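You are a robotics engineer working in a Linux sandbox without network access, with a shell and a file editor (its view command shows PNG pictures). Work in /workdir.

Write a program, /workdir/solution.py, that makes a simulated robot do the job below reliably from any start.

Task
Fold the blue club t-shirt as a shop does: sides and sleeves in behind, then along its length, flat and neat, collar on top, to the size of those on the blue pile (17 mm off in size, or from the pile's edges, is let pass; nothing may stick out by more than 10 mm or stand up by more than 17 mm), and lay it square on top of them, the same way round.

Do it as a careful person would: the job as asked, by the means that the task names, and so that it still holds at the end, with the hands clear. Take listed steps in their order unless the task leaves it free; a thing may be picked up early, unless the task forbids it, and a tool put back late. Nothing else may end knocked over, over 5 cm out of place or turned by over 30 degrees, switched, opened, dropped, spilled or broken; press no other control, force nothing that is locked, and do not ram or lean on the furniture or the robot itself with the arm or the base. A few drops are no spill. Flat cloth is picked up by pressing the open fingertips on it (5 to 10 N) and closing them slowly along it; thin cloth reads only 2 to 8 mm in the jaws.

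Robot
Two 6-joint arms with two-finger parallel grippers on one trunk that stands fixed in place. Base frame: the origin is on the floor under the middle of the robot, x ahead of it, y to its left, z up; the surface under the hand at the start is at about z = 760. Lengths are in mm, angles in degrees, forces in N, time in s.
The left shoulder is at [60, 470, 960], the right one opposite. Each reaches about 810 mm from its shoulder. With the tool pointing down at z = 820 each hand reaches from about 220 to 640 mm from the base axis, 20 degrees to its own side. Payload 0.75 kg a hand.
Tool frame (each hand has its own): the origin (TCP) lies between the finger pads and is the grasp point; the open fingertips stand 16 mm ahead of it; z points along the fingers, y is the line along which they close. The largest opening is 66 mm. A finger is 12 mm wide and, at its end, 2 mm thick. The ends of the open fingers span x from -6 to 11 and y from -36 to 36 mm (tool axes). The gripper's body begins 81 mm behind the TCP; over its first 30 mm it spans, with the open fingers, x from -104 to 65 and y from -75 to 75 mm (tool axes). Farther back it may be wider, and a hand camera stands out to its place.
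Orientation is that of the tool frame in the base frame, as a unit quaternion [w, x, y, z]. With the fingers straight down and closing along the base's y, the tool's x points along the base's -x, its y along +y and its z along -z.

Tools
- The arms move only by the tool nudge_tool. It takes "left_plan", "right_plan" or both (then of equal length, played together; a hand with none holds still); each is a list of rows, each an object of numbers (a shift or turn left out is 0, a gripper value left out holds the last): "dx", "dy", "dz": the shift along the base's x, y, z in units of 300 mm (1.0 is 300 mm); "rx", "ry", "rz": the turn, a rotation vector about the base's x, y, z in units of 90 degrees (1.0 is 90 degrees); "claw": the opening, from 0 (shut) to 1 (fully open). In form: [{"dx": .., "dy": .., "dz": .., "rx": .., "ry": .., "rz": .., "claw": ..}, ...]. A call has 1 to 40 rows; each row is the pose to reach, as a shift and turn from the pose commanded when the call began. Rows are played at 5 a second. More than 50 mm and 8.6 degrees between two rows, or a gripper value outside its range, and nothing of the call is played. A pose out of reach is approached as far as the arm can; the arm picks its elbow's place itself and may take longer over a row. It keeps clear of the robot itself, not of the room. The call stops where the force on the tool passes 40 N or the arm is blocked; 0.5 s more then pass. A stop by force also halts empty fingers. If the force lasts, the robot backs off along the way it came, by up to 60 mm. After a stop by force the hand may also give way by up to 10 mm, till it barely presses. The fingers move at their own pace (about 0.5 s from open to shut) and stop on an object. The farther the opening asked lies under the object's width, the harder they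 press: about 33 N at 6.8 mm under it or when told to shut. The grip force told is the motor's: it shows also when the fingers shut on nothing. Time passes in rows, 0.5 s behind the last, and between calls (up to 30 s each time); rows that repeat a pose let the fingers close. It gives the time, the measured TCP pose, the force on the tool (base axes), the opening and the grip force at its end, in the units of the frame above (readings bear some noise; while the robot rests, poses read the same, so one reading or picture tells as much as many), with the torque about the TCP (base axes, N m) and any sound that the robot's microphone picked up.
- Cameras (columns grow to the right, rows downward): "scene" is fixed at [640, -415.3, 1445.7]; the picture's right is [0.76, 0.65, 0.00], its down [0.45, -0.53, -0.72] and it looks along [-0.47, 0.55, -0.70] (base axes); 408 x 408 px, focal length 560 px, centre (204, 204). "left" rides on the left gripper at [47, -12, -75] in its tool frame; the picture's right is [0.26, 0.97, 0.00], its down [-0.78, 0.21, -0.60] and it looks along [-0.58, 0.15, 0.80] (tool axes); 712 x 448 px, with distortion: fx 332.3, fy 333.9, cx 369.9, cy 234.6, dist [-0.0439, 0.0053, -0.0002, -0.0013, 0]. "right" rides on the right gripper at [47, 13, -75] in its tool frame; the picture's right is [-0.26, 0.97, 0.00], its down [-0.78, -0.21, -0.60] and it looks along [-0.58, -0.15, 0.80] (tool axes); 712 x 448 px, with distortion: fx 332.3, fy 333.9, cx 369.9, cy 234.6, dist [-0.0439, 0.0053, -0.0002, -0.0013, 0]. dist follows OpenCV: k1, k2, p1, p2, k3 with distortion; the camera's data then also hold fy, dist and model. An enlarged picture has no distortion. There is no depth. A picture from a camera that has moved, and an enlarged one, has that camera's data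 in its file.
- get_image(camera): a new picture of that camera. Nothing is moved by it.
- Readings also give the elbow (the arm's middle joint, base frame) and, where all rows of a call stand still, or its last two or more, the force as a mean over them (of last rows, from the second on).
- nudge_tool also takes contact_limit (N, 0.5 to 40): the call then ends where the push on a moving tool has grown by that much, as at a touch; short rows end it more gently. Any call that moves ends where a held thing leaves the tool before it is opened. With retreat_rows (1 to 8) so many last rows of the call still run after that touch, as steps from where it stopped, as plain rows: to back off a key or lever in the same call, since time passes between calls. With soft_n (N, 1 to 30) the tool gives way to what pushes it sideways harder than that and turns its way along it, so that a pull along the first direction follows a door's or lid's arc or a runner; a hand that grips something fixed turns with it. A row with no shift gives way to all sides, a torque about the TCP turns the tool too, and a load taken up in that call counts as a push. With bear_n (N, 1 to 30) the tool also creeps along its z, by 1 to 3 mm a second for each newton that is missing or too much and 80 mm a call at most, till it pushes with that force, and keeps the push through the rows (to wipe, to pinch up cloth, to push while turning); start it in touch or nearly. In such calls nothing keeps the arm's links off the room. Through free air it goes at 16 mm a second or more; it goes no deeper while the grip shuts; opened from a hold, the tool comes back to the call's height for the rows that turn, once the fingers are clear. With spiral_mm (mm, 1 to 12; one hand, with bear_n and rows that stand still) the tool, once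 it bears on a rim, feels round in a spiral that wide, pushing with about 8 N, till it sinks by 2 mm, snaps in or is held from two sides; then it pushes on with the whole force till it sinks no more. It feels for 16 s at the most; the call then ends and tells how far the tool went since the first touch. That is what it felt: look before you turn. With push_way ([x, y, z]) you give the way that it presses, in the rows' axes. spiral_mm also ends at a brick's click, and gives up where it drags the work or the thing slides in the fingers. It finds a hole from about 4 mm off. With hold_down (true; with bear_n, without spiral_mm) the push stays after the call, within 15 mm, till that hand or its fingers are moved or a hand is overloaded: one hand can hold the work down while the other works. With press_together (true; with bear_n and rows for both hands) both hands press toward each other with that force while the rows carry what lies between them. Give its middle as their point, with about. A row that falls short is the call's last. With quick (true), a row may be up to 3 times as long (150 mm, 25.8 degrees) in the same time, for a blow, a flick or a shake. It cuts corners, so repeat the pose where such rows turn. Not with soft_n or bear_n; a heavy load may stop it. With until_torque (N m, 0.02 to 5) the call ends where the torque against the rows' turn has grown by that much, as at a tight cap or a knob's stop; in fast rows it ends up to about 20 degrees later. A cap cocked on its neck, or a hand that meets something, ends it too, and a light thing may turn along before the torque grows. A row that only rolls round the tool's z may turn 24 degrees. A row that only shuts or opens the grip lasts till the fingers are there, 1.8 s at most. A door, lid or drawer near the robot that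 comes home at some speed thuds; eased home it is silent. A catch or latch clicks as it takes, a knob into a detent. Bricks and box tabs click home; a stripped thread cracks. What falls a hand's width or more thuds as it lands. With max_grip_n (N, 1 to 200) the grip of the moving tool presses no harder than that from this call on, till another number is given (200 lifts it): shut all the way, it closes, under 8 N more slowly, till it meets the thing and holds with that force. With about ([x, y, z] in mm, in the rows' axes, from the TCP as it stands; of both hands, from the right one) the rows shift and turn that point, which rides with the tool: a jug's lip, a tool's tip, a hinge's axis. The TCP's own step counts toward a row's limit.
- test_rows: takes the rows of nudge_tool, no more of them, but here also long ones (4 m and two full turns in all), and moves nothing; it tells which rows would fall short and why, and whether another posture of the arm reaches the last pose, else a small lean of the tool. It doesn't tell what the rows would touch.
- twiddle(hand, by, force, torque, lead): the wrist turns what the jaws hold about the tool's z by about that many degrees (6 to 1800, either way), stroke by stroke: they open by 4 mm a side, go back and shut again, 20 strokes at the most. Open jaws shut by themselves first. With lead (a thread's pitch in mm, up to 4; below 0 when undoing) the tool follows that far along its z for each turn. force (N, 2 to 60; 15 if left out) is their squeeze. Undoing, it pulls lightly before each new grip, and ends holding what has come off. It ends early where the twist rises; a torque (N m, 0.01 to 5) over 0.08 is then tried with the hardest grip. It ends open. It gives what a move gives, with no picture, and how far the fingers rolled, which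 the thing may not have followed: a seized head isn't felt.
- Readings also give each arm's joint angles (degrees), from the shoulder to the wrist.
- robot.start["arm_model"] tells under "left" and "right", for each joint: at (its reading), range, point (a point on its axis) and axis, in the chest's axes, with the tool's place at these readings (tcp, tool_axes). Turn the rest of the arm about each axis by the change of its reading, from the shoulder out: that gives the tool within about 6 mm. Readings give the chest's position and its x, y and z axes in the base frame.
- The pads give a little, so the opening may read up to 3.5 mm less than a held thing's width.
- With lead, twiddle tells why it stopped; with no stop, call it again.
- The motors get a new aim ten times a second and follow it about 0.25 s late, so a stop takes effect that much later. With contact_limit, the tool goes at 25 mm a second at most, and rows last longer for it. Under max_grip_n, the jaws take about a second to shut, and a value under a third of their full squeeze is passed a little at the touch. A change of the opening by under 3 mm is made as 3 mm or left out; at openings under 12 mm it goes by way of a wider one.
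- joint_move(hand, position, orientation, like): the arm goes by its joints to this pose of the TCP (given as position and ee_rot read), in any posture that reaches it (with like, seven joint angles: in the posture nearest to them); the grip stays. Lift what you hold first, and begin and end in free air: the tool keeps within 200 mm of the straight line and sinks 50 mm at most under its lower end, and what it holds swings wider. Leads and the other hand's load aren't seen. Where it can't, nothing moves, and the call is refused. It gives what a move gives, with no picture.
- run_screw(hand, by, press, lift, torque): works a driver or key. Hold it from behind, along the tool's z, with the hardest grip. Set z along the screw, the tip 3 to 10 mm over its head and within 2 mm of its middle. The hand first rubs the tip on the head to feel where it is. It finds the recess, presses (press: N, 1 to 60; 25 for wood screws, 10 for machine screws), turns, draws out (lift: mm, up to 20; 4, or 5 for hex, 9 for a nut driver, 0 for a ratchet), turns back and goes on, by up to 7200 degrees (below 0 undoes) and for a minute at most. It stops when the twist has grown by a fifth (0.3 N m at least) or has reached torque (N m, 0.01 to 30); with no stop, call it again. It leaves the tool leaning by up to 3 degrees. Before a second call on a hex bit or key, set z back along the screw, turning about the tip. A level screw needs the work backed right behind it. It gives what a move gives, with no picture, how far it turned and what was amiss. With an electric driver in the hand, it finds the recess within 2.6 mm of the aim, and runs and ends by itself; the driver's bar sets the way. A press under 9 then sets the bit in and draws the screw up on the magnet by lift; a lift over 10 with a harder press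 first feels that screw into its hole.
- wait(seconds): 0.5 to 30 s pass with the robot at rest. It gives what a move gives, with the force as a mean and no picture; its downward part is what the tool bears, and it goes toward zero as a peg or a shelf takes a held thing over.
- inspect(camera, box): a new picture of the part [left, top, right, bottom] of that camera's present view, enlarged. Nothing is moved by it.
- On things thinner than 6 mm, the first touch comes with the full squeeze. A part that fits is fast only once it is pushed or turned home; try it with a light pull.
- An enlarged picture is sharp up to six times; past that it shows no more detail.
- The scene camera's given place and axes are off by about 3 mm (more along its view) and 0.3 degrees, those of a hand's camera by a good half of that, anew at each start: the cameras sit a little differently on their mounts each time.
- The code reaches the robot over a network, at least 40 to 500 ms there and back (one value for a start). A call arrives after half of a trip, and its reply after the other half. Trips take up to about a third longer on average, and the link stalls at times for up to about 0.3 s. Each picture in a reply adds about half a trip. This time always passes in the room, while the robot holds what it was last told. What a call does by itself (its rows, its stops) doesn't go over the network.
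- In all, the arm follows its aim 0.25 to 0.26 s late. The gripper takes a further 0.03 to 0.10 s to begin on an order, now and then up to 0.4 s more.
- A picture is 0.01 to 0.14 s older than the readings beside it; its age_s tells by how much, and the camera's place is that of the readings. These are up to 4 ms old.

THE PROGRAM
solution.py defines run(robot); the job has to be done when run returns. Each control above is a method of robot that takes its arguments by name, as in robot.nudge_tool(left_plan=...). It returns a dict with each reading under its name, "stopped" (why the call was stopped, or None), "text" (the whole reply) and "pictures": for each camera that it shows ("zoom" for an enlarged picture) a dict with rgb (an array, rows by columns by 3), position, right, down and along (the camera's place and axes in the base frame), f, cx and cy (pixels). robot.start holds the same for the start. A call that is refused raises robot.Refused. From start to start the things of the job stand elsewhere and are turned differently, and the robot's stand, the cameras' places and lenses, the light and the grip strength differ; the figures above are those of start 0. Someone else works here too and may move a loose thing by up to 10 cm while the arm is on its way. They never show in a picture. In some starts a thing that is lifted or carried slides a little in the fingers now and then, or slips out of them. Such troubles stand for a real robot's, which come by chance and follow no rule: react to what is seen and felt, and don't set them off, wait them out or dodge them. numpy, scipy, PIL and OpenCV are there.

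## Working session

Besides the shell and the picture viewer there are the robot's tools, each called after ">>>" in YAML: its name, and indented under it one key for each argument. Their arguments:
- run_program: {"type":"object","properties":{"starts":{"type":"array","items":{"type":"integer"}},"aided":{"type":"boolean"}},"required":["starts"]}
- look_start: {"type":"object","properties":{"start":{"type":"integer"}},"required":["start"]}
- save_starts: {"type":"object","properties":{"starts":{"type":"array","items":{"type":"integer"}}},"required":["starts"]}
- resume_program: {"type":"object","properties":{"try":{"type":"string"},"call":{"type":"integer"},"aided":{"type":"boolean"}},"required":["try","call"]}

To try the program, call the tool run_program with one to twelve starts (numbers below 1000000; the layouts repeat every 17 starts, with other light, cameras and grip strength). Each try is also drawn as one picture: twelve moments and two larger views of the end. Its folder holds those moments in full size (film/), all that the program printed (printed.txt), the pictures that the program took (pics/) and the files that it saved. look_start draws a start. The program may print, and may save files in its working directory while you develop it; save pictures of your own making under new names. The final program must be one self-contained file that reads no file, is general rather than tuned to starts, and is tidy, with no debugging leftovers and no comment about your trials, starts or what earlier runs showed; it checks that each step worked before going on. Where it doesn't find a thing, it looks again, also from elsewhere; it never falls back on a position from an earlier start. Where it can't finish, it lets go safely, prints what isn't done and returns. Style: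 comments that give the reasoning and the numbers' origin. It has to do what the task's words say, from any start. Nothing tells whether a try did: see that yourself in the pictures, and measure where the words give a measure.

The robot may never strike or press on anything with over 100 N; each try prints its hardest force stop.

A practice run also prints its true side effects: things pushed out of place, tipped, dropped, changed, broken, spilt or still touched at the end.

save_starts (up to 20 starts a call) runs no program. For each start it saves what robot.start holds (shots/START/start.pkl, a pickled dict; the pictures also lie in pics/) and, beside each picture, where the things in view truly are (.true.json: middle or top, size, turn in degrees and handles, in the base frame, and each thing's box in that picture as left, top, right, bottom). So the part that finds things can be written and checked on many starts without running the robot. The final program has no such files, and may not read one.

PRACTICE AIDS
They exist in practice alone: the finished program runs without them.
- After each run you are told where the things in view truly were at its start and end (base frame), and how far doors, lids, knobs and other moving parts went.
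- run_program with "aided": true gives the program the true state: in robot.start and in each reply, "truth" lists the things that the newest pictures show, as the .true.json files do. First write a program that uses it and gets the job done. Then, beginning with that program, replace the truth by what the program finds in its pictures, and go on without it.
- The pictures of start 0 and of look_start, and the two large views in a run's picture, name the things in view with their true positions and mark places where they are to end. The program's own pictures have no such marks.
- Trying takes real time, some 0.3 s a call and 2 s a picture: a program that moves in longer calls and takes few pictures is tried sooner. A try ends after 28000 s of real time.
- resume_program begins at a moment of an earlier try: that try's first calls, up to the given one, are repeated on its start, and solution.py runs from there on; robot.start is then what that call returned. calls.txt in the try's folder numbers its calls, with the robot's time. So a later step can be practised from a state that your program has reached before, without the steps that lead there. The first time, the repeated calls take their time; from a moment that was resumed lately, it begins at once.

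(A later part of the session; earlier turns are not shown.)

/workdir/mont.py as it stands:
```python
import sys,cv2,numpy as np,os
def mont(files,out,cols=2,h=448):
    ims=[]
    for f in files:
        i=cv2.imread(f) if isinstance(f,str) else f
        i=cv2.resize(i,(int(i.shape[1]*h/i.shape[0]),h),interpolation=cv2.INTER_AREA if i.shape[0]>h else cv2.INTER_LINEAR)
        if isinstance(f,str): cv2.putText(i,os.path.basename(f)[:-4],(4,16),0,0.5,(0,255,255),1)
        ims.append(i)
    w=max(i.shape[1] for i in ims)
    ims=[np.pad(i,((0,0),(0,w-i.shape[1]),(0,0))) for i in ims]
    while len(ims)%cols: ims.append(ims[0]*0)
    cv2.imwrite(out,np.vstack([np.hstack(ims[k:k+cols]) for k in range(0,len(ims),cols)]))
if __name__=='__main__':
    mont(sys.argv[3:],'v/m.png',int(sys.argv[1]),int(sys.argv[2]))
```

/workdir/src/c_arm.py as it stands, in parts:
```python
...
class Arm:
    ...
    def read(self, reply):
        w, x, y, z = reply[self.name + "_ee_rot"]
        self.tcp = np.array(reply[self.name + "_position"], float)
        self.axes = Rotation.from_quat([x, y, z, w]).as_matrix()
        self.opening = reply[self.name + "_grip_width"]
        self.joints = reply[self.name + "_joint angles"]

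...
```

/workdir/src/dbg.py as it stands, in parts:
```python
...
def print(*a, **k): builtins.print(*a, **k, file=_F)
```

View /workdir/v/m.png

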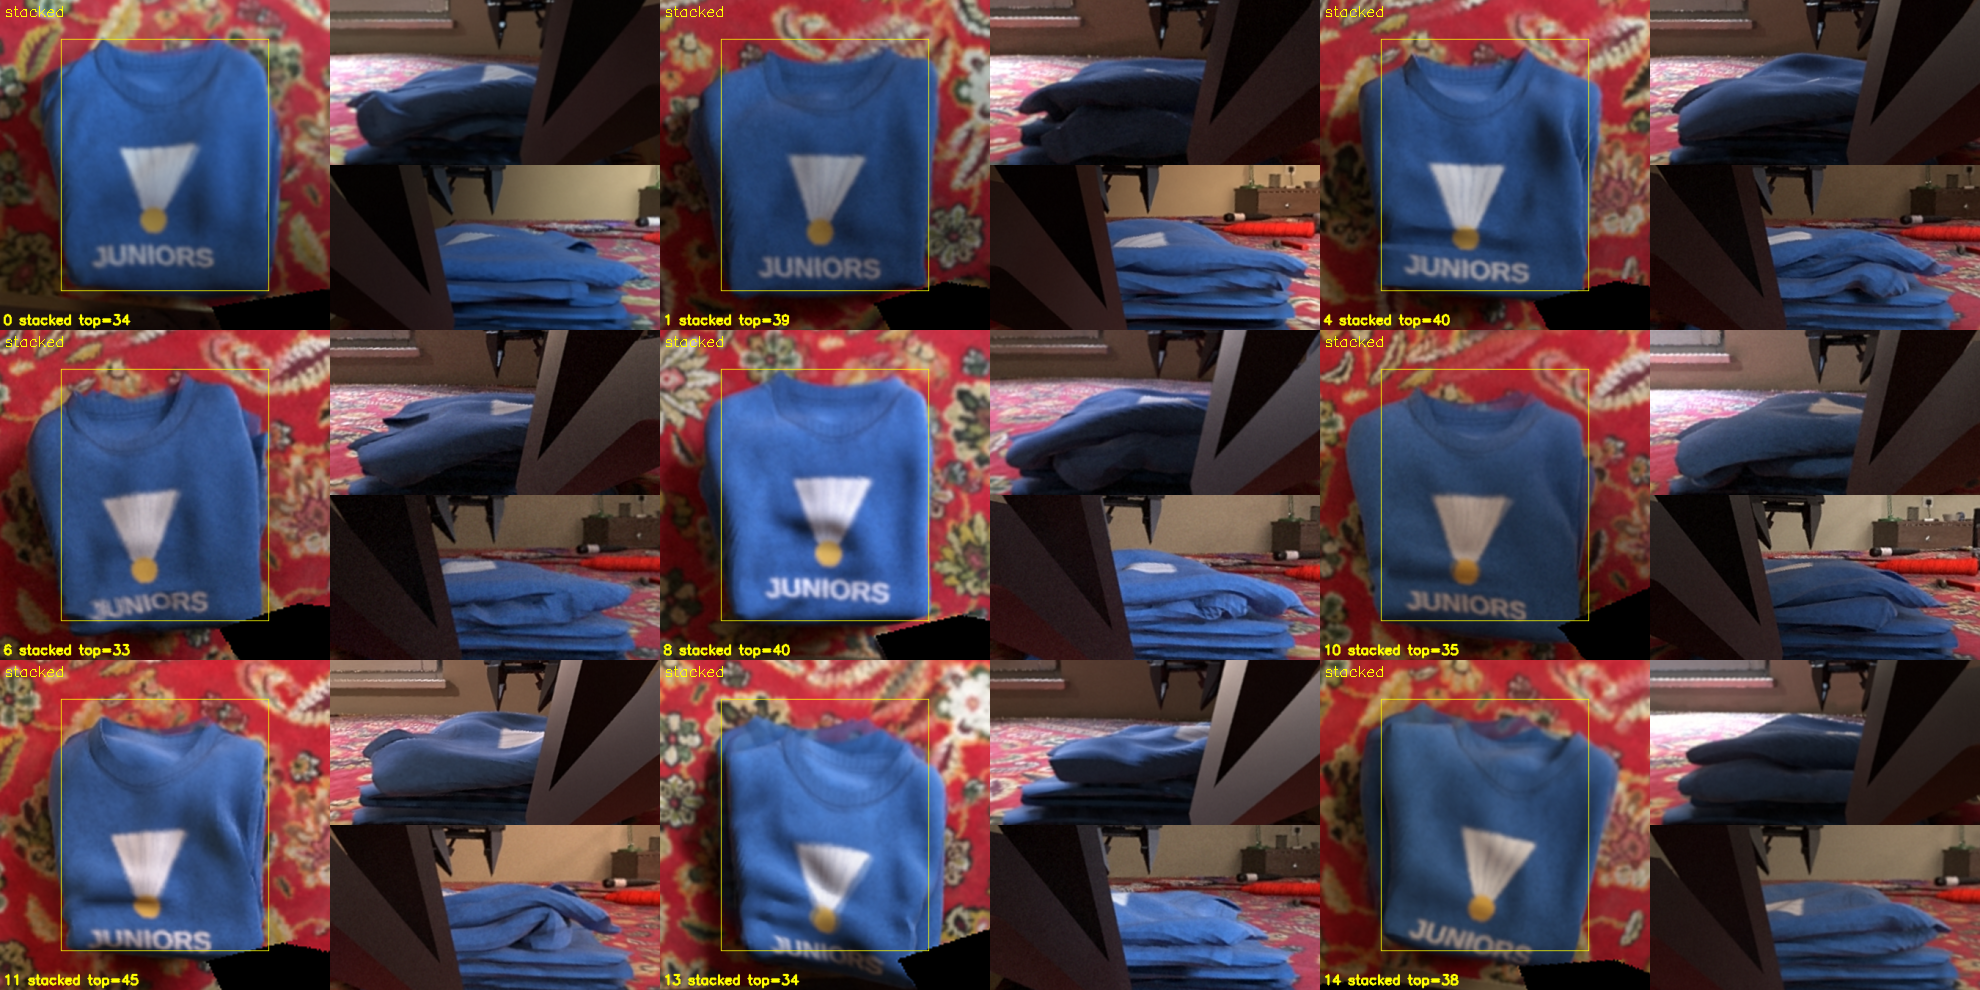

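```bash
cd /workdir && python3 mont.py 5 390 runs/042_start{0,1,4,6,8,10,11,13,14}/z_landed.png && cp v/m.png v/m1.png && python3 mont.py 5 390 runs/042_start{0,1,4,6,8,10,11,13,14}/z_hang.png; for k in 0 1 4 6 8 10 11 13 14; do echo == $k; grep -E 'DBG (strip|packet|flip hold|spots|landed)|^(mid|landed|stacked) corners' runs/042_start$k/log.txt | cut -c1-330; done
```

```text
== 0
DBG strip [399.    5.5] 274 widths [156.  167.5 175.5 177.  182.5 186.  180. ] hem [ 1.   1.5  2.   2.5 -0.5] collar [401.  400.5 401.5 403.5 408.  411.5 415.5 422.5 431.  421.5 415. ]
DBG packet [ 391.5 -128.4] -87 width [185.5 187.  184.5 186.  184.5 181.5] fold [-104.  -105.5 -106.  -106.5 -104.5] collar [102.5  99.  101.  100.   99.   99.5 102.  104.  106.  113.5 118.  115.5 106.5]
DBG packet [ 391.6 -128.5] -87 width [186.  186.5 184.  189.  186.  181.5] fold [-104.  -104.  -105.  -106.5 -105. ] collar [103.   99.   99.5  99.   99.   99.5 103.  103.  106.  112.5 117.5 115.5 111. ]
DBG spots [-76.  75.] [17.5 17. ]
DBG flip hold [20.5 19.1] [-72.6  78.1] length 222.5
mid corners [[-22.0, 86.0], [-13.0, -103.0], [123.0, -77.0], [102.0, 101.0]] own [[81.0, 68.0], [65.0, -74.0], [10.0, 6.0], [60.0, 3.0]] neck [122.8   3.8] top 138.0
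DBG landed {'left': (array([-82. ,  76.2]), np.float64(13.809838274253707), array([ 0. , -0.1, -1. ]), -84), 'right': (array([-80.3, -81.2]), np.float64(10.594215902631845), array([-0. ,  0.2, -1. ]), -77)}
landed corners [[-93.0, 90.0], [-94.0, -95.0], [105.0, -76.0], [79.0, 112.0]] own [[74.0, 73.0], [49.0, -78.0], [7.0, 8.0], [60.0, 2.0]] neck [106.7   3.2] top 40.0
stacked corners [[-110.0, 83.0], [-116.0, -91.0], [110.0, -76.0], [84.0, 113.0]] own [[78.0, 74.0], [53.0, -77.0], [11.0, 10.0], [65.0, 4.0]] neck [110.7   3.4] top 34.0
== 1
DBG strip [379.6   8.1] 275 widths [168.  174.5 177.5 172.  172.5 177.  177. ] hem [-3.5 -2.5 -6.  -7.  -8.5] collar [411.5 416.  422.  424.  418.5 416.5 416.5 416.  419.  423.5 415. ]
DBG packet [ 395.6 -114.3] -84 width [189.5 188.  181.5 179.  178.5 177.5] fold [-108. -108. -108. -103. -103.] collar [ 99.5 106.5 113.5 108.  106.5 105.  104.5 104.5 110.5 116.5 114.5 114.5 114.5]
DBG packet [ 395.8 -113.1] -84 width [187.5 191.  183.5 179.  176.  177.5] fold [-109.  -107.  -107.  -105.  -104.5] collar [101.  107.5 114.5 108.  107.  106.  105.5 105.  114.5 117.5 116.  115.5 115. ]
DBG spots [-77.   78.2] [14.  20.5]
DBG flip hold [18.  22.9] [-77.4  82.8] length 223.6153846153846
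mid corners [[-12.0, 102.0], [-11.0, -89.0], [112.0, -92.0], [105.0, 97.0]] own [[63.0, 91.0], [91.0, -91.0], [21.0, 2.0], [66.0, 4.0]] neck [124.1 -11.2] top 133.0
DBG landed {'left': (array([-84.9,  76.9]), np.float64(13.698138847799328), array([-0., -0., -1.]), -91), 'right': (array([-80.1, -85.9]), np.float64(13.275153640056374), array([-0. ,  0.2, -1. ]), -76)}
landed corners [[-94.0, 97.0], [-78.0, -102.0], [98.0, -94.0], [69.0, 109.0]] own [[56.0, 93.0], [87.0, -92.0], [15.0, 1.0], [61.0, 7.0]] neck [102.   -6.8] top 38.0
stacked corners [[-117.0, 83.0], [-105.0, -90.0], [97.0, -93.0], [69.0, 111.0]] own [[55.0, 95.0], [86.0, -90.0], [14.0, 2.0], [60.0, 8.0]] neck [101.3  -5.5] top 39.0
== 4
DBG strip [382.6   5.8] 273 widths [166.  178.  183.  185.5 182.5 183.  193.5] hem [-8.  -3.5 -3.5 -5.5 -9.5] collar [417.5 423.5 424.5 419.5 418.5 419.  420.  424.5 433.  423.5 416. ]
DBG packet [ 380.4 -117.9] -90 width [196.  190.  187.  187.  194.5 188.5] fold [-102.  -117.  -106.5 -104.5 -104.5] collar [109.  106.5 101.5  98.5  97.   98.5  98.5  98.5  99.  103.5 110.5 109.  102. ]
DBG packet [ 380.3 -114.7] -90 width [193.  191.5 188.5 187.  193.  191.5] fold [-102.  -115.5 -117.  -107.5 -113.5] collar [112.  110.  104.5 101.5 101.  102.  102.  102.  102.  106.5 113.  112.5 105. ]
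DBG spots [-78.   81.5] [25. 22.]
DBG flip hold [27.5 17.7] [-75.4  87. ] length 222.9230769230769
mid corners [[-16.0, 96.0], [-23.0, -90.0], [108.0, -80.0], [91.0, 100.0]] own [[81.0, 46.0], [62.0, -80.0], [33.0, 5.0], [73.0, 15.0]] neck [121.6  13.9] top 133.0
DBG landed {'left': (array([-76.3,  77.1]), np.float64(14.677305738251903), array([-0. , -0.1, -1. ]), -90), 'right': (array([-84.6, -91.5]), np.float64(7.305509584860488), array([-0. ,  0.1, -1. ]), -77)}
landed corners [[-90.0, 94.0], [-102.0, -90.0], [77.0, -95.0], [76.0, 113.0]] own [[75.0, 48.0], [55.0, -84.0], [22.0, 1.0], [57.0, 19.0]] neck [98.6 15.7] top 40.0
stacked corners [[-110.0, 97.0], [-117.0, -88.0], [69.0, -100.0], [73.0, 115.0]] own [[74.0, 46.0], [56.0, -83.0], [21.0, 0.0], [58.0, 21.0]] neck [94.8 10.7] top 40.0
== 6
DBG strip [382.6   1.4] 272 widths [161.5 181.  185.5 185.5 182.5 181.  175. ] hem [-10.5  -7.5  -5.   -5.5  -4.5] collar [411.  421.  423.5 418.  414.5 415.5 417.  419.  425.5 422.  412.5]
DBG packet [ 396.7 -128.7] -92 width [187.  190.5 186.  179.5 178.  175. ] fold [ -94.5 -106.  -101.  -101.5 -104. ] collar [103.  111.5 108.5 104.  102.  103.  100.  101.   99.5 100.5 102.  107.5 103. ]
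DBG packet [ 396.5 -128.1] -91 width [193.  190.  187.  179.5 176.5 175. ] fold [ -98.5 -105.  -100.  -105.  -102.5] collar [103.  113.  108.  104.  102.5 104.   99.  102.  100.  101.5 102.5 108.5 104. ]
DBG spots [-78.   78.3] [20. 16.]
DBG flip hold [23.3 12.5] [-77.7  77.5] length 214.96153846153845
mid corners [[-18.0, 95.0], [-1.0, -97.0], [127.0, -63.0], [86.0, 110.0]] own [[62.0, 68.0], [71.0, -70.0], [5.0, 3.0], [53.0, -5.0]] neck [124.9  16.1] top 139.0
DBG landed {'left': (array([-75.6,  79.4]), np.float64(15.976148536134247), array([-0. , -0.1, -1. ]), -92), 'right': (array([-84.9, -80.7]), np.float64(11.899208914012092), array([-0. ,  0.2, -1. ]), -75)}
landed corners [[-82.0, -89.0], [100.0, -64.0], [82.0, 109.0], [-86.0, 92.0]] own [[59.0, 68.0], [54.0, -76.0], [1.0, 7.0], [51.0, -2.0]] neck [96.7 19.1] top 40.0
stacked corners [[-127.0, 87.0], [-115.0, -85.0], [100.0, -58.0], [76.0, 115.0]] own [[56.0, 73.0], [55.0, -72.0], [0.0, 11.0], [52.0, 6.0]] neck [94.7 27. ] top 33.0
== 8
DBG strip [380.7   5. ] 272 widths [166.  177.  178.  181.  181.  181.5 175. ] hem [ -6.5 -12.5  -7.5  -8.  -13. ] collar [411.  416.  421.5 427.5 420.5 418.  416.  415.  417.  421.  418. ]
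DBG strip [379.9   6.9] 272 widths [171.  182.5 182.5 181.  181.  180.  175.5] hem [ -8.  -14.5 -10.  -14.5 -13.5] collar [411.  416.  423.5 427.  421.  417.5 416.  415.5 417.5 423.  417.5]
DBG packet [ 399.2 -125.9] -89 width [188.5 191.5 184.  180.  179.5 178. ] fold [-105.  -107.5 -113.  -108.  -109. ] collar [107.5 108.  113.5 120.  111.5 108.5 103.  106.  104.5 106.  115.  114.  111. ]
DBG packet [ 399.1 -124.8] -89 width [188.5 191.5 185.5 179.5 179.5 178. ] fold [-103.5 -106.  -112.  -107.  -108. ] collar [109.  109.  114.5 121.5 112.5 108.  104.  107.  105.5 107.  116.5 115.  113.5]
DBG spots [-76.5  76.5] [19.5 16. ]
DBG flip hold [26.1 16.9] [-73.6  80.6] length 228.65384615384616
mid corners [[-16.0, 100.0], [-6.0, -90.0], [124.0, -80.0], [110.0, 97.0]] own [[74.0, 84.0], [80.0, -76.0], [12.0, 8.0], [75.0, 5.0]] neck [121.8 -13. ] top 138.0
DBG landed {'left': (array([-76.3,  72.5]), np.float64(14.363740385700908), array([-0., -0., -1.]), -88), 'right': (array([-84. , -85.5]), np.float64(9.671140879297468), array([-0.1,  0.3, -1. ]), -73)}
landed corners [[-87.0, 96.0], [-95.0, -94.0], [118.0, -67.0], [88.0, 107.0]] own [[60.0, 87.0], [58.0, -76.0], [0.0, 9.0], [74.0, 11.0]] neck [105.8 -12.6] top 39.0
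stacked corners [[-115.0, 82.0], [-109.0, -92.0], [119.0, -67.0], [88.0, 106.0]] own [[58.0, 87.0], [59.0, -77.0], [0.0, 8.0], [74.0, 11.0]] neck [105.8 -11.8] top 40.0
== 10
DBG strip [410.6   7.8] 271 widths [179.5 187.  193.  190.5 188.5 187.  178. ] hem [-6.  -4.   0.   0.5 -0.5] collar [410.  418.  426.  417.5 414.5 412.  412.  415.5 421.5 416.5 408.5]
DBG packet [ 401.5 -111.8] -92 width [199.  199.  193.5 190.  184.  179.5] fold [ -96.5 -100.5 -102.  -104.5 -103. ] collar [107.  105.  102.  101.5 102.   99.  100.5 100.5 102.5 105.  109.5 113.5 102.5]
DBG packet [ 401.5 -111.2] -92 width [199.  199.  195.  190.  185.5 179.5] fold [ -96.  -100.  -102.5 -105.5 -102. ] collar [107.5 106.  102.5 102.  103.  100.  102.5 102.  103.  106.  110.5 114.  103. ]
DBG spots [-81.8  83. ] [19.5 17. ]
DBG flip hold [26.5 17.3] [-82.4  81.7] length 215.76923076923077
mid corners [[-23.0, -90.0], [128.0, -59.0], [95.0, 103.0], [-15.0, 102.0]] own [[86.0, 94.0], [56.0, -58.0], [1.0, 18.0], [57.0, 1.0]] neck [123.4  -2. ] top 133.0
DBG landed {'left': (array([-74.5,  81.9]), np.float64(15.637173191207012), array([-0., -0., -1.]), -101), 'right': (array([-89.1, -84.9]), np.float64(11.120568715211334), array([-0. ,  0.4, -0.9]), -81)}
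landed corners [[-89.0, -101.0], [79.0, -87.0], [80.0, 112.0], [-80.0, 97.0]] own [[78.0, 95.0], [51.0, -64.0], [-3.0, 17.0], [50.0, 3.0]] neck [92.9  1.9] top 42.0
stacked corners [[-134.0, -83.0], [76.0, -84.0], [79.0, 114.0], [-114.0, 97.0]] own [[75.0, 97.0], [49.0, -60.0], [-6.0, 20.0], [48.0, 5.0]] neck [89.   4.3] top 35.0
== 11
DBG strip [384.6   2.5] 272 widths [168.  175.  178.  182.5 181.5 190.  177. ] hem [-6.  -3.5 -4.  -4.5 -5. ] collar [405.5 418.5 418.5 416.  415.  417.5 421.  423.  428.5 423.5 415. ]
DBG packet [ 375.4 -132.8] -90 width [187.  184.  189.5 187.  189.5 187. ] fold [ -95.5  -97.   -97.5 -103.5 -107. ] collar [103.5 106.5 109.5 108.  106.5 102.   91.   91.   92.5  94.   95.5 100.   96.5]
DBG packet [ 375.4 -129.2] -91 width [187.  184.  190.  187.  188.5 189. ] fold [-103.5  -93.5 -105.5 -100.  -103.5] collar [106.5 110.5 112.5 111.5 110.  106.   95.   94.5  96.   97.5  97.5 102.5 100. ]
DBG spots [-72.8  74.7] [13.5 13.5]
DBG flip hold [17.7 12.5] [-70.3  76.8] length 212.3846153846154
mid corners [[-9.0, 91.0], [-14.0, -83.0], [101.0, -78.0], [127.0, 62.0]] own [[102.0, 46.0], [64.0, -59.0], [14.0, 26.0], [67.0, -4.0]] neck [119.    5.4] top 138.0
DBG landed {'left': (array([-77.1,  70.4]), np.float64(15.115832553189762), array([-0. , -0.1, -1. ]), -87), 'right': (array([-81.9, -81.3]), np.float64(11.62150150763614), array([-0.1,  0.3, -1. ]), -75)}
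landed corners [[-83.0, 89.0], [-82.0, -93.0], [72.0, -85.0], [72.0, 100.0]] own [[72.0, 41.0], [52.0, -61.0], [-11.0, 26.0], [44.0, -1.0]] neck [87.   6.9] top 44.0
stacked corners [[-109.0, 92.0], [-119.0, -87.0], [71.0, -86.0], [73.0, 100.0]] own [[71.0, 42.0], [51.0, -61.0], [-12.0, 26.0], [44.0, -1.0]] neck [86.3  6. ] top 45.0
== 13
DBG strip [436.    0.7] 274 widths [158.  164.5 168.  166.5 166.  165.  177. ] hem [-1.5  0.   0.  -2.5 -3.5] collar [399.  409.5 418.5 415.5 415.  414.5 417.  421.  426.5 430.5 416. ]
DBG packet [431.8 -96.1] -88 width [178.5 178.5 176.5 175.5 172.  168. ] fold [ -96.  -101.  -105.5 -113.  -103. ] collar [110.5 108.  107.  106.  104.5 103.5 102.5  98.   97.5 100.  104.  106.  108. ]
DBG packet [431.8 -94.8] -88 width [178.  178.  176.5 175.5 172.  170.5] fold [ -99.5 -101.5 -106.  -113.5 -119. ] collar [108.5 109.5 108.  107.  106.  105.  104.   98.   98.5 101.5 106.5 107.  108. ]
DBG spots [-71.5  71. ] [25.5  6.5]
DBG flip hold [29.9 10.9] [-73.1  76.5] length 217.5
mid corners [[-33.0, -97.0], [77.0, -88.0], [84.0, 91.0], [-22.0, 75.0]] own [[79.0, 23.0], [48.0, -57.0], [-18.0, -7.0], [37.0, -29.0]] neck [ 87.6 -18. ] top 139.0
DBG landed {'left': (array([-72. ,  69.5]), np.float64(14.900907953184173), array([-0., -0., -1.]), -117), 'right': (array([-90.6, -78.2]), np.float64(13.559611006120463), array([-0.3,  0.5, -0.8]), -58)}
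landed corners [[-106.0, -101.0], [53.0, -97.0], [67.0, 91.0], [-94.0, 66.0]] own [[74.0, 22.0], [43.0, -67.0], [-34.0, -10.0], [31.0, -31.0]] neck [ 68.6 -18.5] top 46.0
stacked corners [[-146.0, -80.0], [54.0, -98.0], [66.0, 89.0], [-119.0, 74.0]] own [[74.0, 22.0], [43.0, -68.0], [-33.0, -12.0], [31.0, -32.0]] neck [ 69.7 -19.6] top 34.0
== 14
DBG strip [392.6   5.7] 273 widths [165.  168.  170.5 169.5 166.5 170.5 176.5] hem [  0.5  -2.5  -6.   -6.5 -11. ] collar [411.  418.  427.5 417.5 415.5 410.5 411.  413.5 419.  423.5 410. ]
DBG strip [394.6   6.6] 273 widths [169.  175.5 178.  173.5 168.  172.5 173.5] hem [ 1.5 -1.5 -4.5 -4.5 -8.5] collar [412.5 418.5 428.5 418.5 416.5 411.  412.  414.5 419.5 423.5 407.5]
DBG packet [ 398.6 -131.6] -81 width [186.5 186.5 184.5 181.5 178.5 172.5] fold [-110.  -105.  -102.  -101.5 -104.5] collar [ 93.  102.5  98.   93.5  95.   95.   92.   93.5  95.   98.5 117.  116.5 115. ]
DBG packet [ 398.2 -129.8] -81 width [186.5 186.  183.5 182.5 179.5 174. ] fold [-108.  -106.  -101.5 -101.5 -104. ] collar [ 96.5 104.  100.5  97.   98.5  97.   93.5  95.5  97.  100.  118.5 118.5 117. ]
DBG spots [-74.5  76.5] [14.  16.5]
DBG flip hold [18.  13.1] [-73.2  81.5] length 222.4230769230769
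mid corners [[-13.0, 93.0], [-11.0, -92.0], [102.0, -94.0], [119.0, 83.0]] own [[101.0, 63.0], [73.0, -73.0], [28.0, 31.0], [81.0, -9.0]] neck [121.7 -17.5] top 139.0
DBG landed {'left': (array([-82.8,  77. ]), np.float64(12.824979697866866), array([-0. , -0.2, -1. ]), -86), 'right': (array([-82.1, -82.8]), np.float64(14.895692306695082), array([ 0.,  0., -1.]), -81)}
landed corners [[-87.0, 95.0], [-85.0, -99.0], [82.0, -96.0], [78.0, 108.0]] own [[87.0, 79.0], [72.0, -78.0], [17.0, 32.0], [57.0, -5.0]] neck [ 90.1 -10.1] top 36.0
stacked corners [[-103.0, 92.0], [-127.0, -78.0], [64.0, -107.0], [89.0, 108.0]] own [[96.0, 76.0], [68.0, -81.0], [20.0, 30.0], [52.0, -15.0]] neck [ 78.4 -31.2] top 38.0
```

View /workdir/v/m1.png

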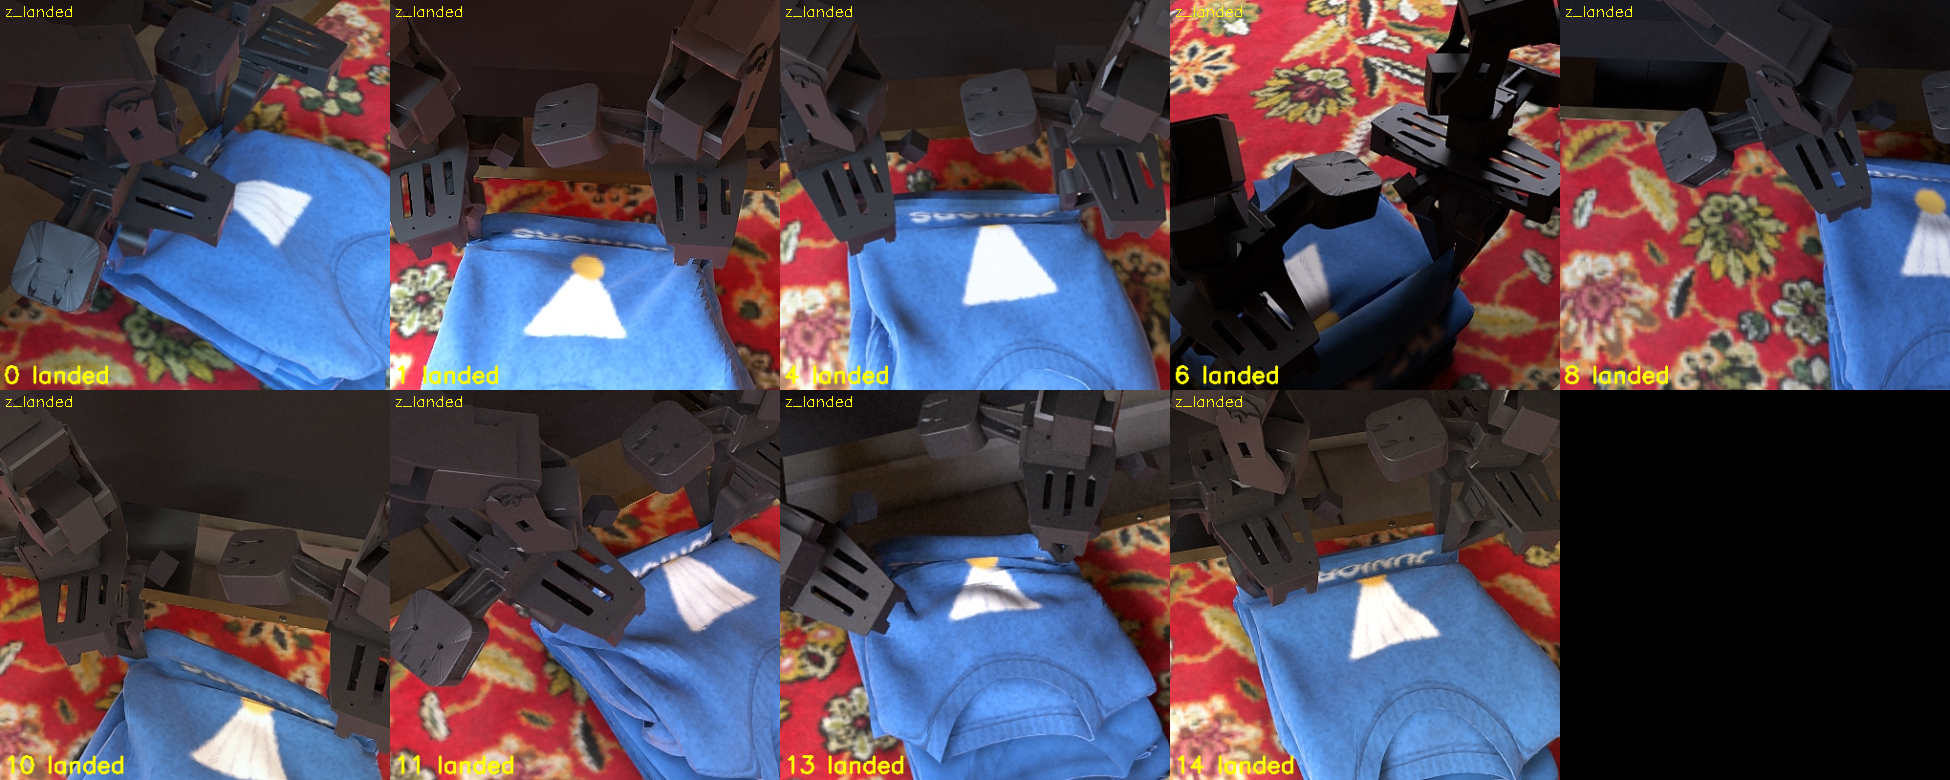

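View /workdir/v/m.png

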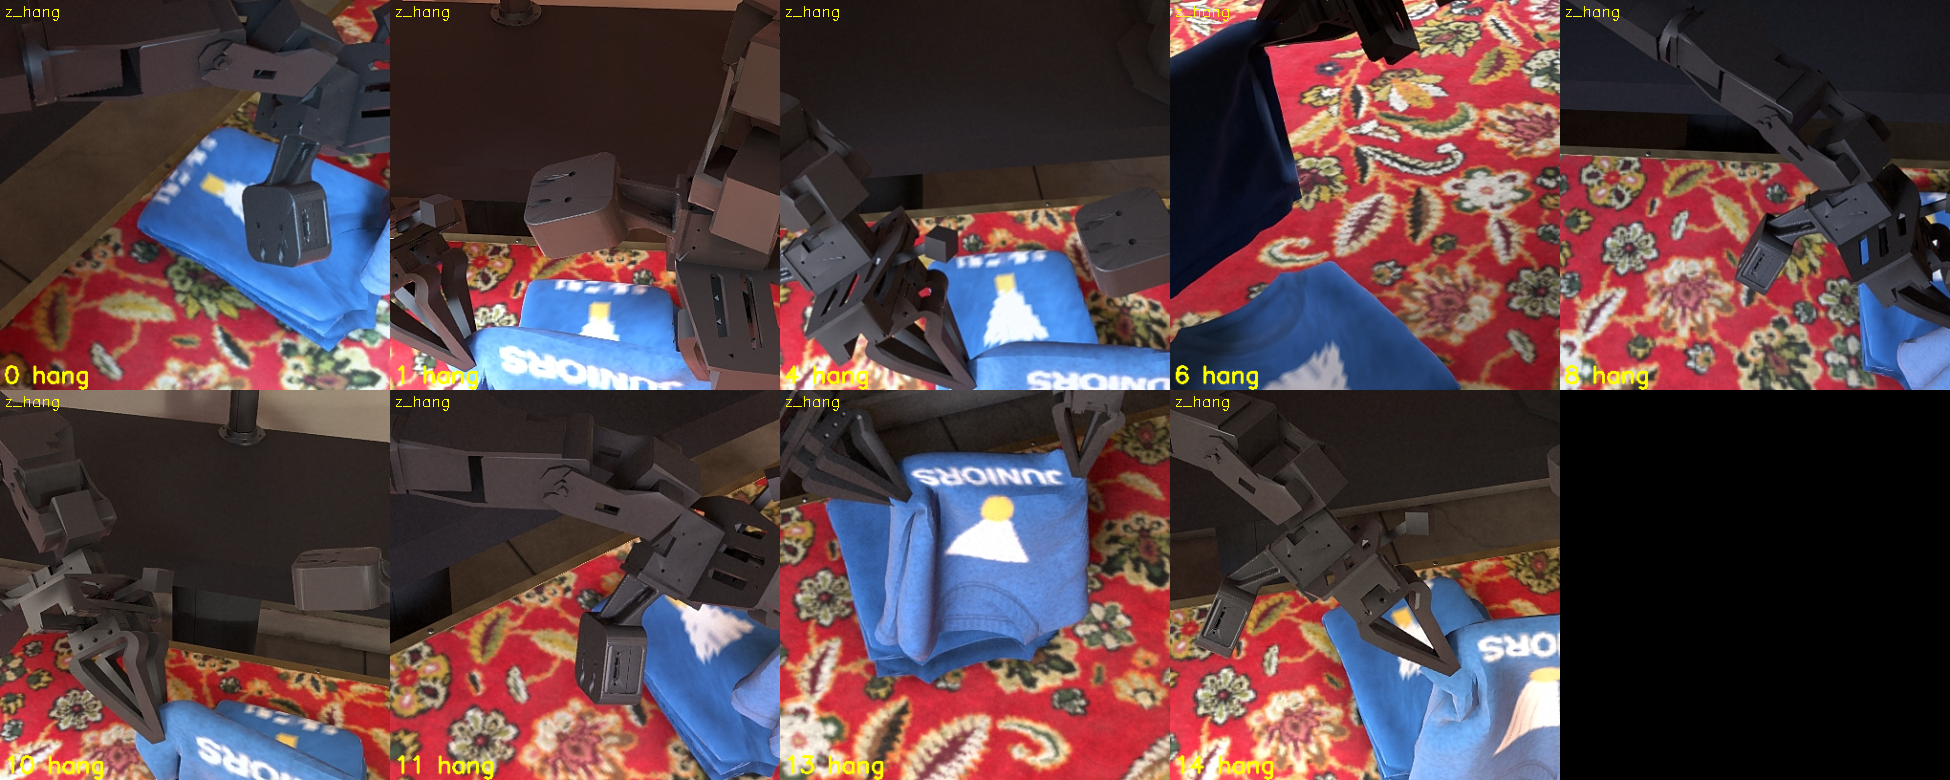

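```bash
cd /workdir && cat > t25.py <<'E'
import re,numpy as np,sys
np.set_printoptions(precision=0,suppress=True,linewidth=200)
run=sys.argv[1]
for k in sys.argv[2:]:
    L=open(f'runs/{run}_start{k}/log.txt').read()
    m=re.findall(r'DBG strip \[\s*([-\d.]+)\s+([-\d.]+)\s*\] (-?\d+)',L)[-1]; o=np.array([float(m[0]),float(m[1])]); a=np.radians(float(m[2])); A=np.array([[np.cos(a),np.sin(a)],[-np.sin(a),np.cos(a)]])
    T=np.array(eval(re.findall(r'^strip truth (\[\[.*?\]\])',L,re.M)[-1]))
    print(k,'strip ',np.c_[(T[:,:2]-o)@A.T,T[:,2]-760].round().tolist(), re.findall(r'DBG half (.*)',L)[-1])
    m=re.findall(r'DBG packet \[\s*([-\d.]+)\s+([-\d.]+)\s*\] (-?\d+)',L)[0]; o=np.array([float(m[0]),float(m[1])]); a=np.radians(float(m[2])); A=np.array([[np.cos(a),np.sin(a)],[-np.sin(a),np.cos(a)]])
    T=np.array(eval(re.findall(r'^packet truth (\[\[.*?\]\])',L,re.M)[-1]))
    print(k,'packet',np.c_[(T[:,:2]-o)@A.T*(1,-1),T[:,2]-760].round().tolist())
    print(k,'final ',re.findall(r'^stacked corners .* own (.*)',L,re.M)[-1])
E
python3 t25.py 042 0 1 4 6 8 10 11 13 14; python3 crop.py strip 042 0 260 -450 50 1.2 3 0 1 4 6 8 10 11 13 14
```

```text
0 strip  [[7.0, -14.0, 10.0], [6.0, 37.0, 16.0], [327.0, -26.0, 32.0], [349.0, 22.0, 8.0], [414.0, -5.0, 2.0]] 3.1 False [391.8  -1.2] 272 [79.7 81.1] 3
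0 packet [[56.0, 29.0, 29.0], [96.0, -42.0, 8.0], [23.0, 24.0, 15.0], [28.0, -25.0, 5.0], [99.0, 7.0, 2.0]]
0 final  [[78.0, 74.0], [53.0, -77.0], [11.0, 10.0], [65.0, 4.0]] neck [110.7   3.4] top 34.0
1 strip  [[6.0, -8.0, 9.0], [-7.0, 44.0, 11.0], [316.0, -13.0, 28.0], [342.0, 26.0, 9.0], [414.0, 16.0, 2.0]] 2.9 False [371.2   4.1] 276 [82.  94.4] 4
1 packet [[66.0, 9.0, 15.0], [112.0, -44.0, 5.0], [-3.0, 17.0, 16.0], [27.0, -28.0, 5.0], [98.0, -14.0, 2.0]]
1 final  [[55.0, 95.0], [86.0, -90.0], [14.0, 2.0], [60.0, 8.0]] neck [101.3  -5.5] top 39.0
4 strip  [[-1.0, -20.0, 14.0], [-3.0, 31.0, 14.0], [326.0, -15.0, 22.0], [358.0, 12.0, 6.0], [417.0, -5.0, 2.0]] 3.6 False [389.6  -0.3] 271 [97.1 92.4] 2
4 packet [[96.0, 27.0, 16.0], [99.0, -40.0, 8.0], [4.0, 13.0, 18.0], [33.0, -13.0, 5.0], [94.0, 3.0, 2.0]]
4 final  [[74.0, 46.0], [56.0, -83.0], [21.0, 0.0], [58.0, 21.0]] neck [94.8 10.7] top 40.0
6 strip  [[-1.0, -30.0, 15.0], [5.0, 33.0, 15.0], [307.0, -5.0, 27.0], [341.0, 37.0, 10.0], [415.0, 4.0, 2.0]] 3.5 False [386.3   1. ] 269 [95.8 79.8] 4
6 packet [[82.0, 17.0, 7.0], [90.0, -45.0, 7.0], [-7.0, 11.0, 23.0], [20.0, -34.0, 7.0], [97.0, -6.0, 2.0]]
6 final  [[56.0, 73.0], [55.0, -72.0], [0.0, 11.0], [52.0, 6.0]] neck [94.7 27. ] top 33.0
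8 strip  [[-2.0, -23.0, 8.0], [-7.0, 41.0, 21.0], [313.0, -19.0, 24.0], [342.0, 34.0, 13.0], [415.0, 18.0, 3.0]] 3.7 False [374.8  -0.3] 274 [84.5 96.7] 5
8 packet [[75.0, 8.0, 5.0], [113.0, -43.0, 2.0], [-7.0, 17.0, 18.0], [27.0, -33.0, 10.0], [97.0, -18.0, 2.0]]
8 final  [[58.0, 87.0], [59.0, -77.0], [0.0, 8.0], [74.0, 11.0]] neck [105.8 -11.8] top 40.0
10 strip  [[7.0, -32.0, 11.0], [14.0, 29.0, 9.0], [311.0, -21.0, 32.0], [341.0, 23.0, 7.0], [415.0, 2.0, 2.0]] 2.9 False [402.3   5. ] 270 [88.1 84.5] 5
10 packet [[95.0, 33.0, 16.0], [105.0, -39.0, 7.0], [0.0, 25.0, 28.0], [23.0, -25.0, 5.0], [99.0, 5.0, 2.0]]
10 final  [[75.0, 97.0], [49.0, -60.0], [-6.0, 20.0], [48.0, 5.0]] neck [89.   4.3] top 35.0
11 strip  [[-5.0, -33.0, 10.0], [-4.0, 39.0, 11.0], [314.0, -23.0, 17.0], [352.0, 6.0, 5.0], [416.0, -1.0, 2.0]] 2.9 False [386.    1.5] 270 [91.7 87.4] 8
11 packet [[105.0, 23.0, 7.0], [95.0, -51.0, 7.0], [-16.0, 22.0, 13.0], [18.0, -6.0, 4.0], [87.0, -2.0, 2.0]]
11 final  [[71.0, 42.0], [51.0, -61.0], [-12.0, 26.0], [44.0, -1.0]] neck [86.3  6. ] top 45.0
13 strip  [[-1.0, -20.0, 8.0], [-3.0, 44.0, 23.0], [309.0, -21.0, 23.0], [336.0, 31.0, 13.0], [410.0, -2.0, 2.0]] 2.3 False [425.9  -2.5] 274 [74.9 87.6] 7
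13 packet [[95.0, -3.0, 7.0], [98.0, -41.0, 5.0], [-16.0, 10.0, 19.0], [14.0, -35.0, 11.0], [86.0, -2.0, 2.0]]
13 final  [[74.0, 22.0], [43.0, -68.0], [-33.0, -12.0], [31.0, -32.0]] neck [ 69.7 -19.6] top 34.0
14 strip  [[7.0, -22.0, 12.0], [-9.0, 54.0, 17.0], [325.0, -36.0, 34.0], [359.0, -10.0, 8.0], [411.0, 2.0, 2.0]] 3.0 False [367.6   0.6] 276 [67.5 85. ] 4
14 packet [[75.0, 1.0, 6.0], [114.0, -49.0, 2.0], [2.0, 46.0, 14.0], [31.0, 6.0, 6.0], [87.0, -1.0, 2.0]]
14 final  [[96.0, 76.0], [68.0, -81.0], [20.0, 30.0], [52.0, -15.0]] neck [ 78.4 -31.2] top 38.0
```

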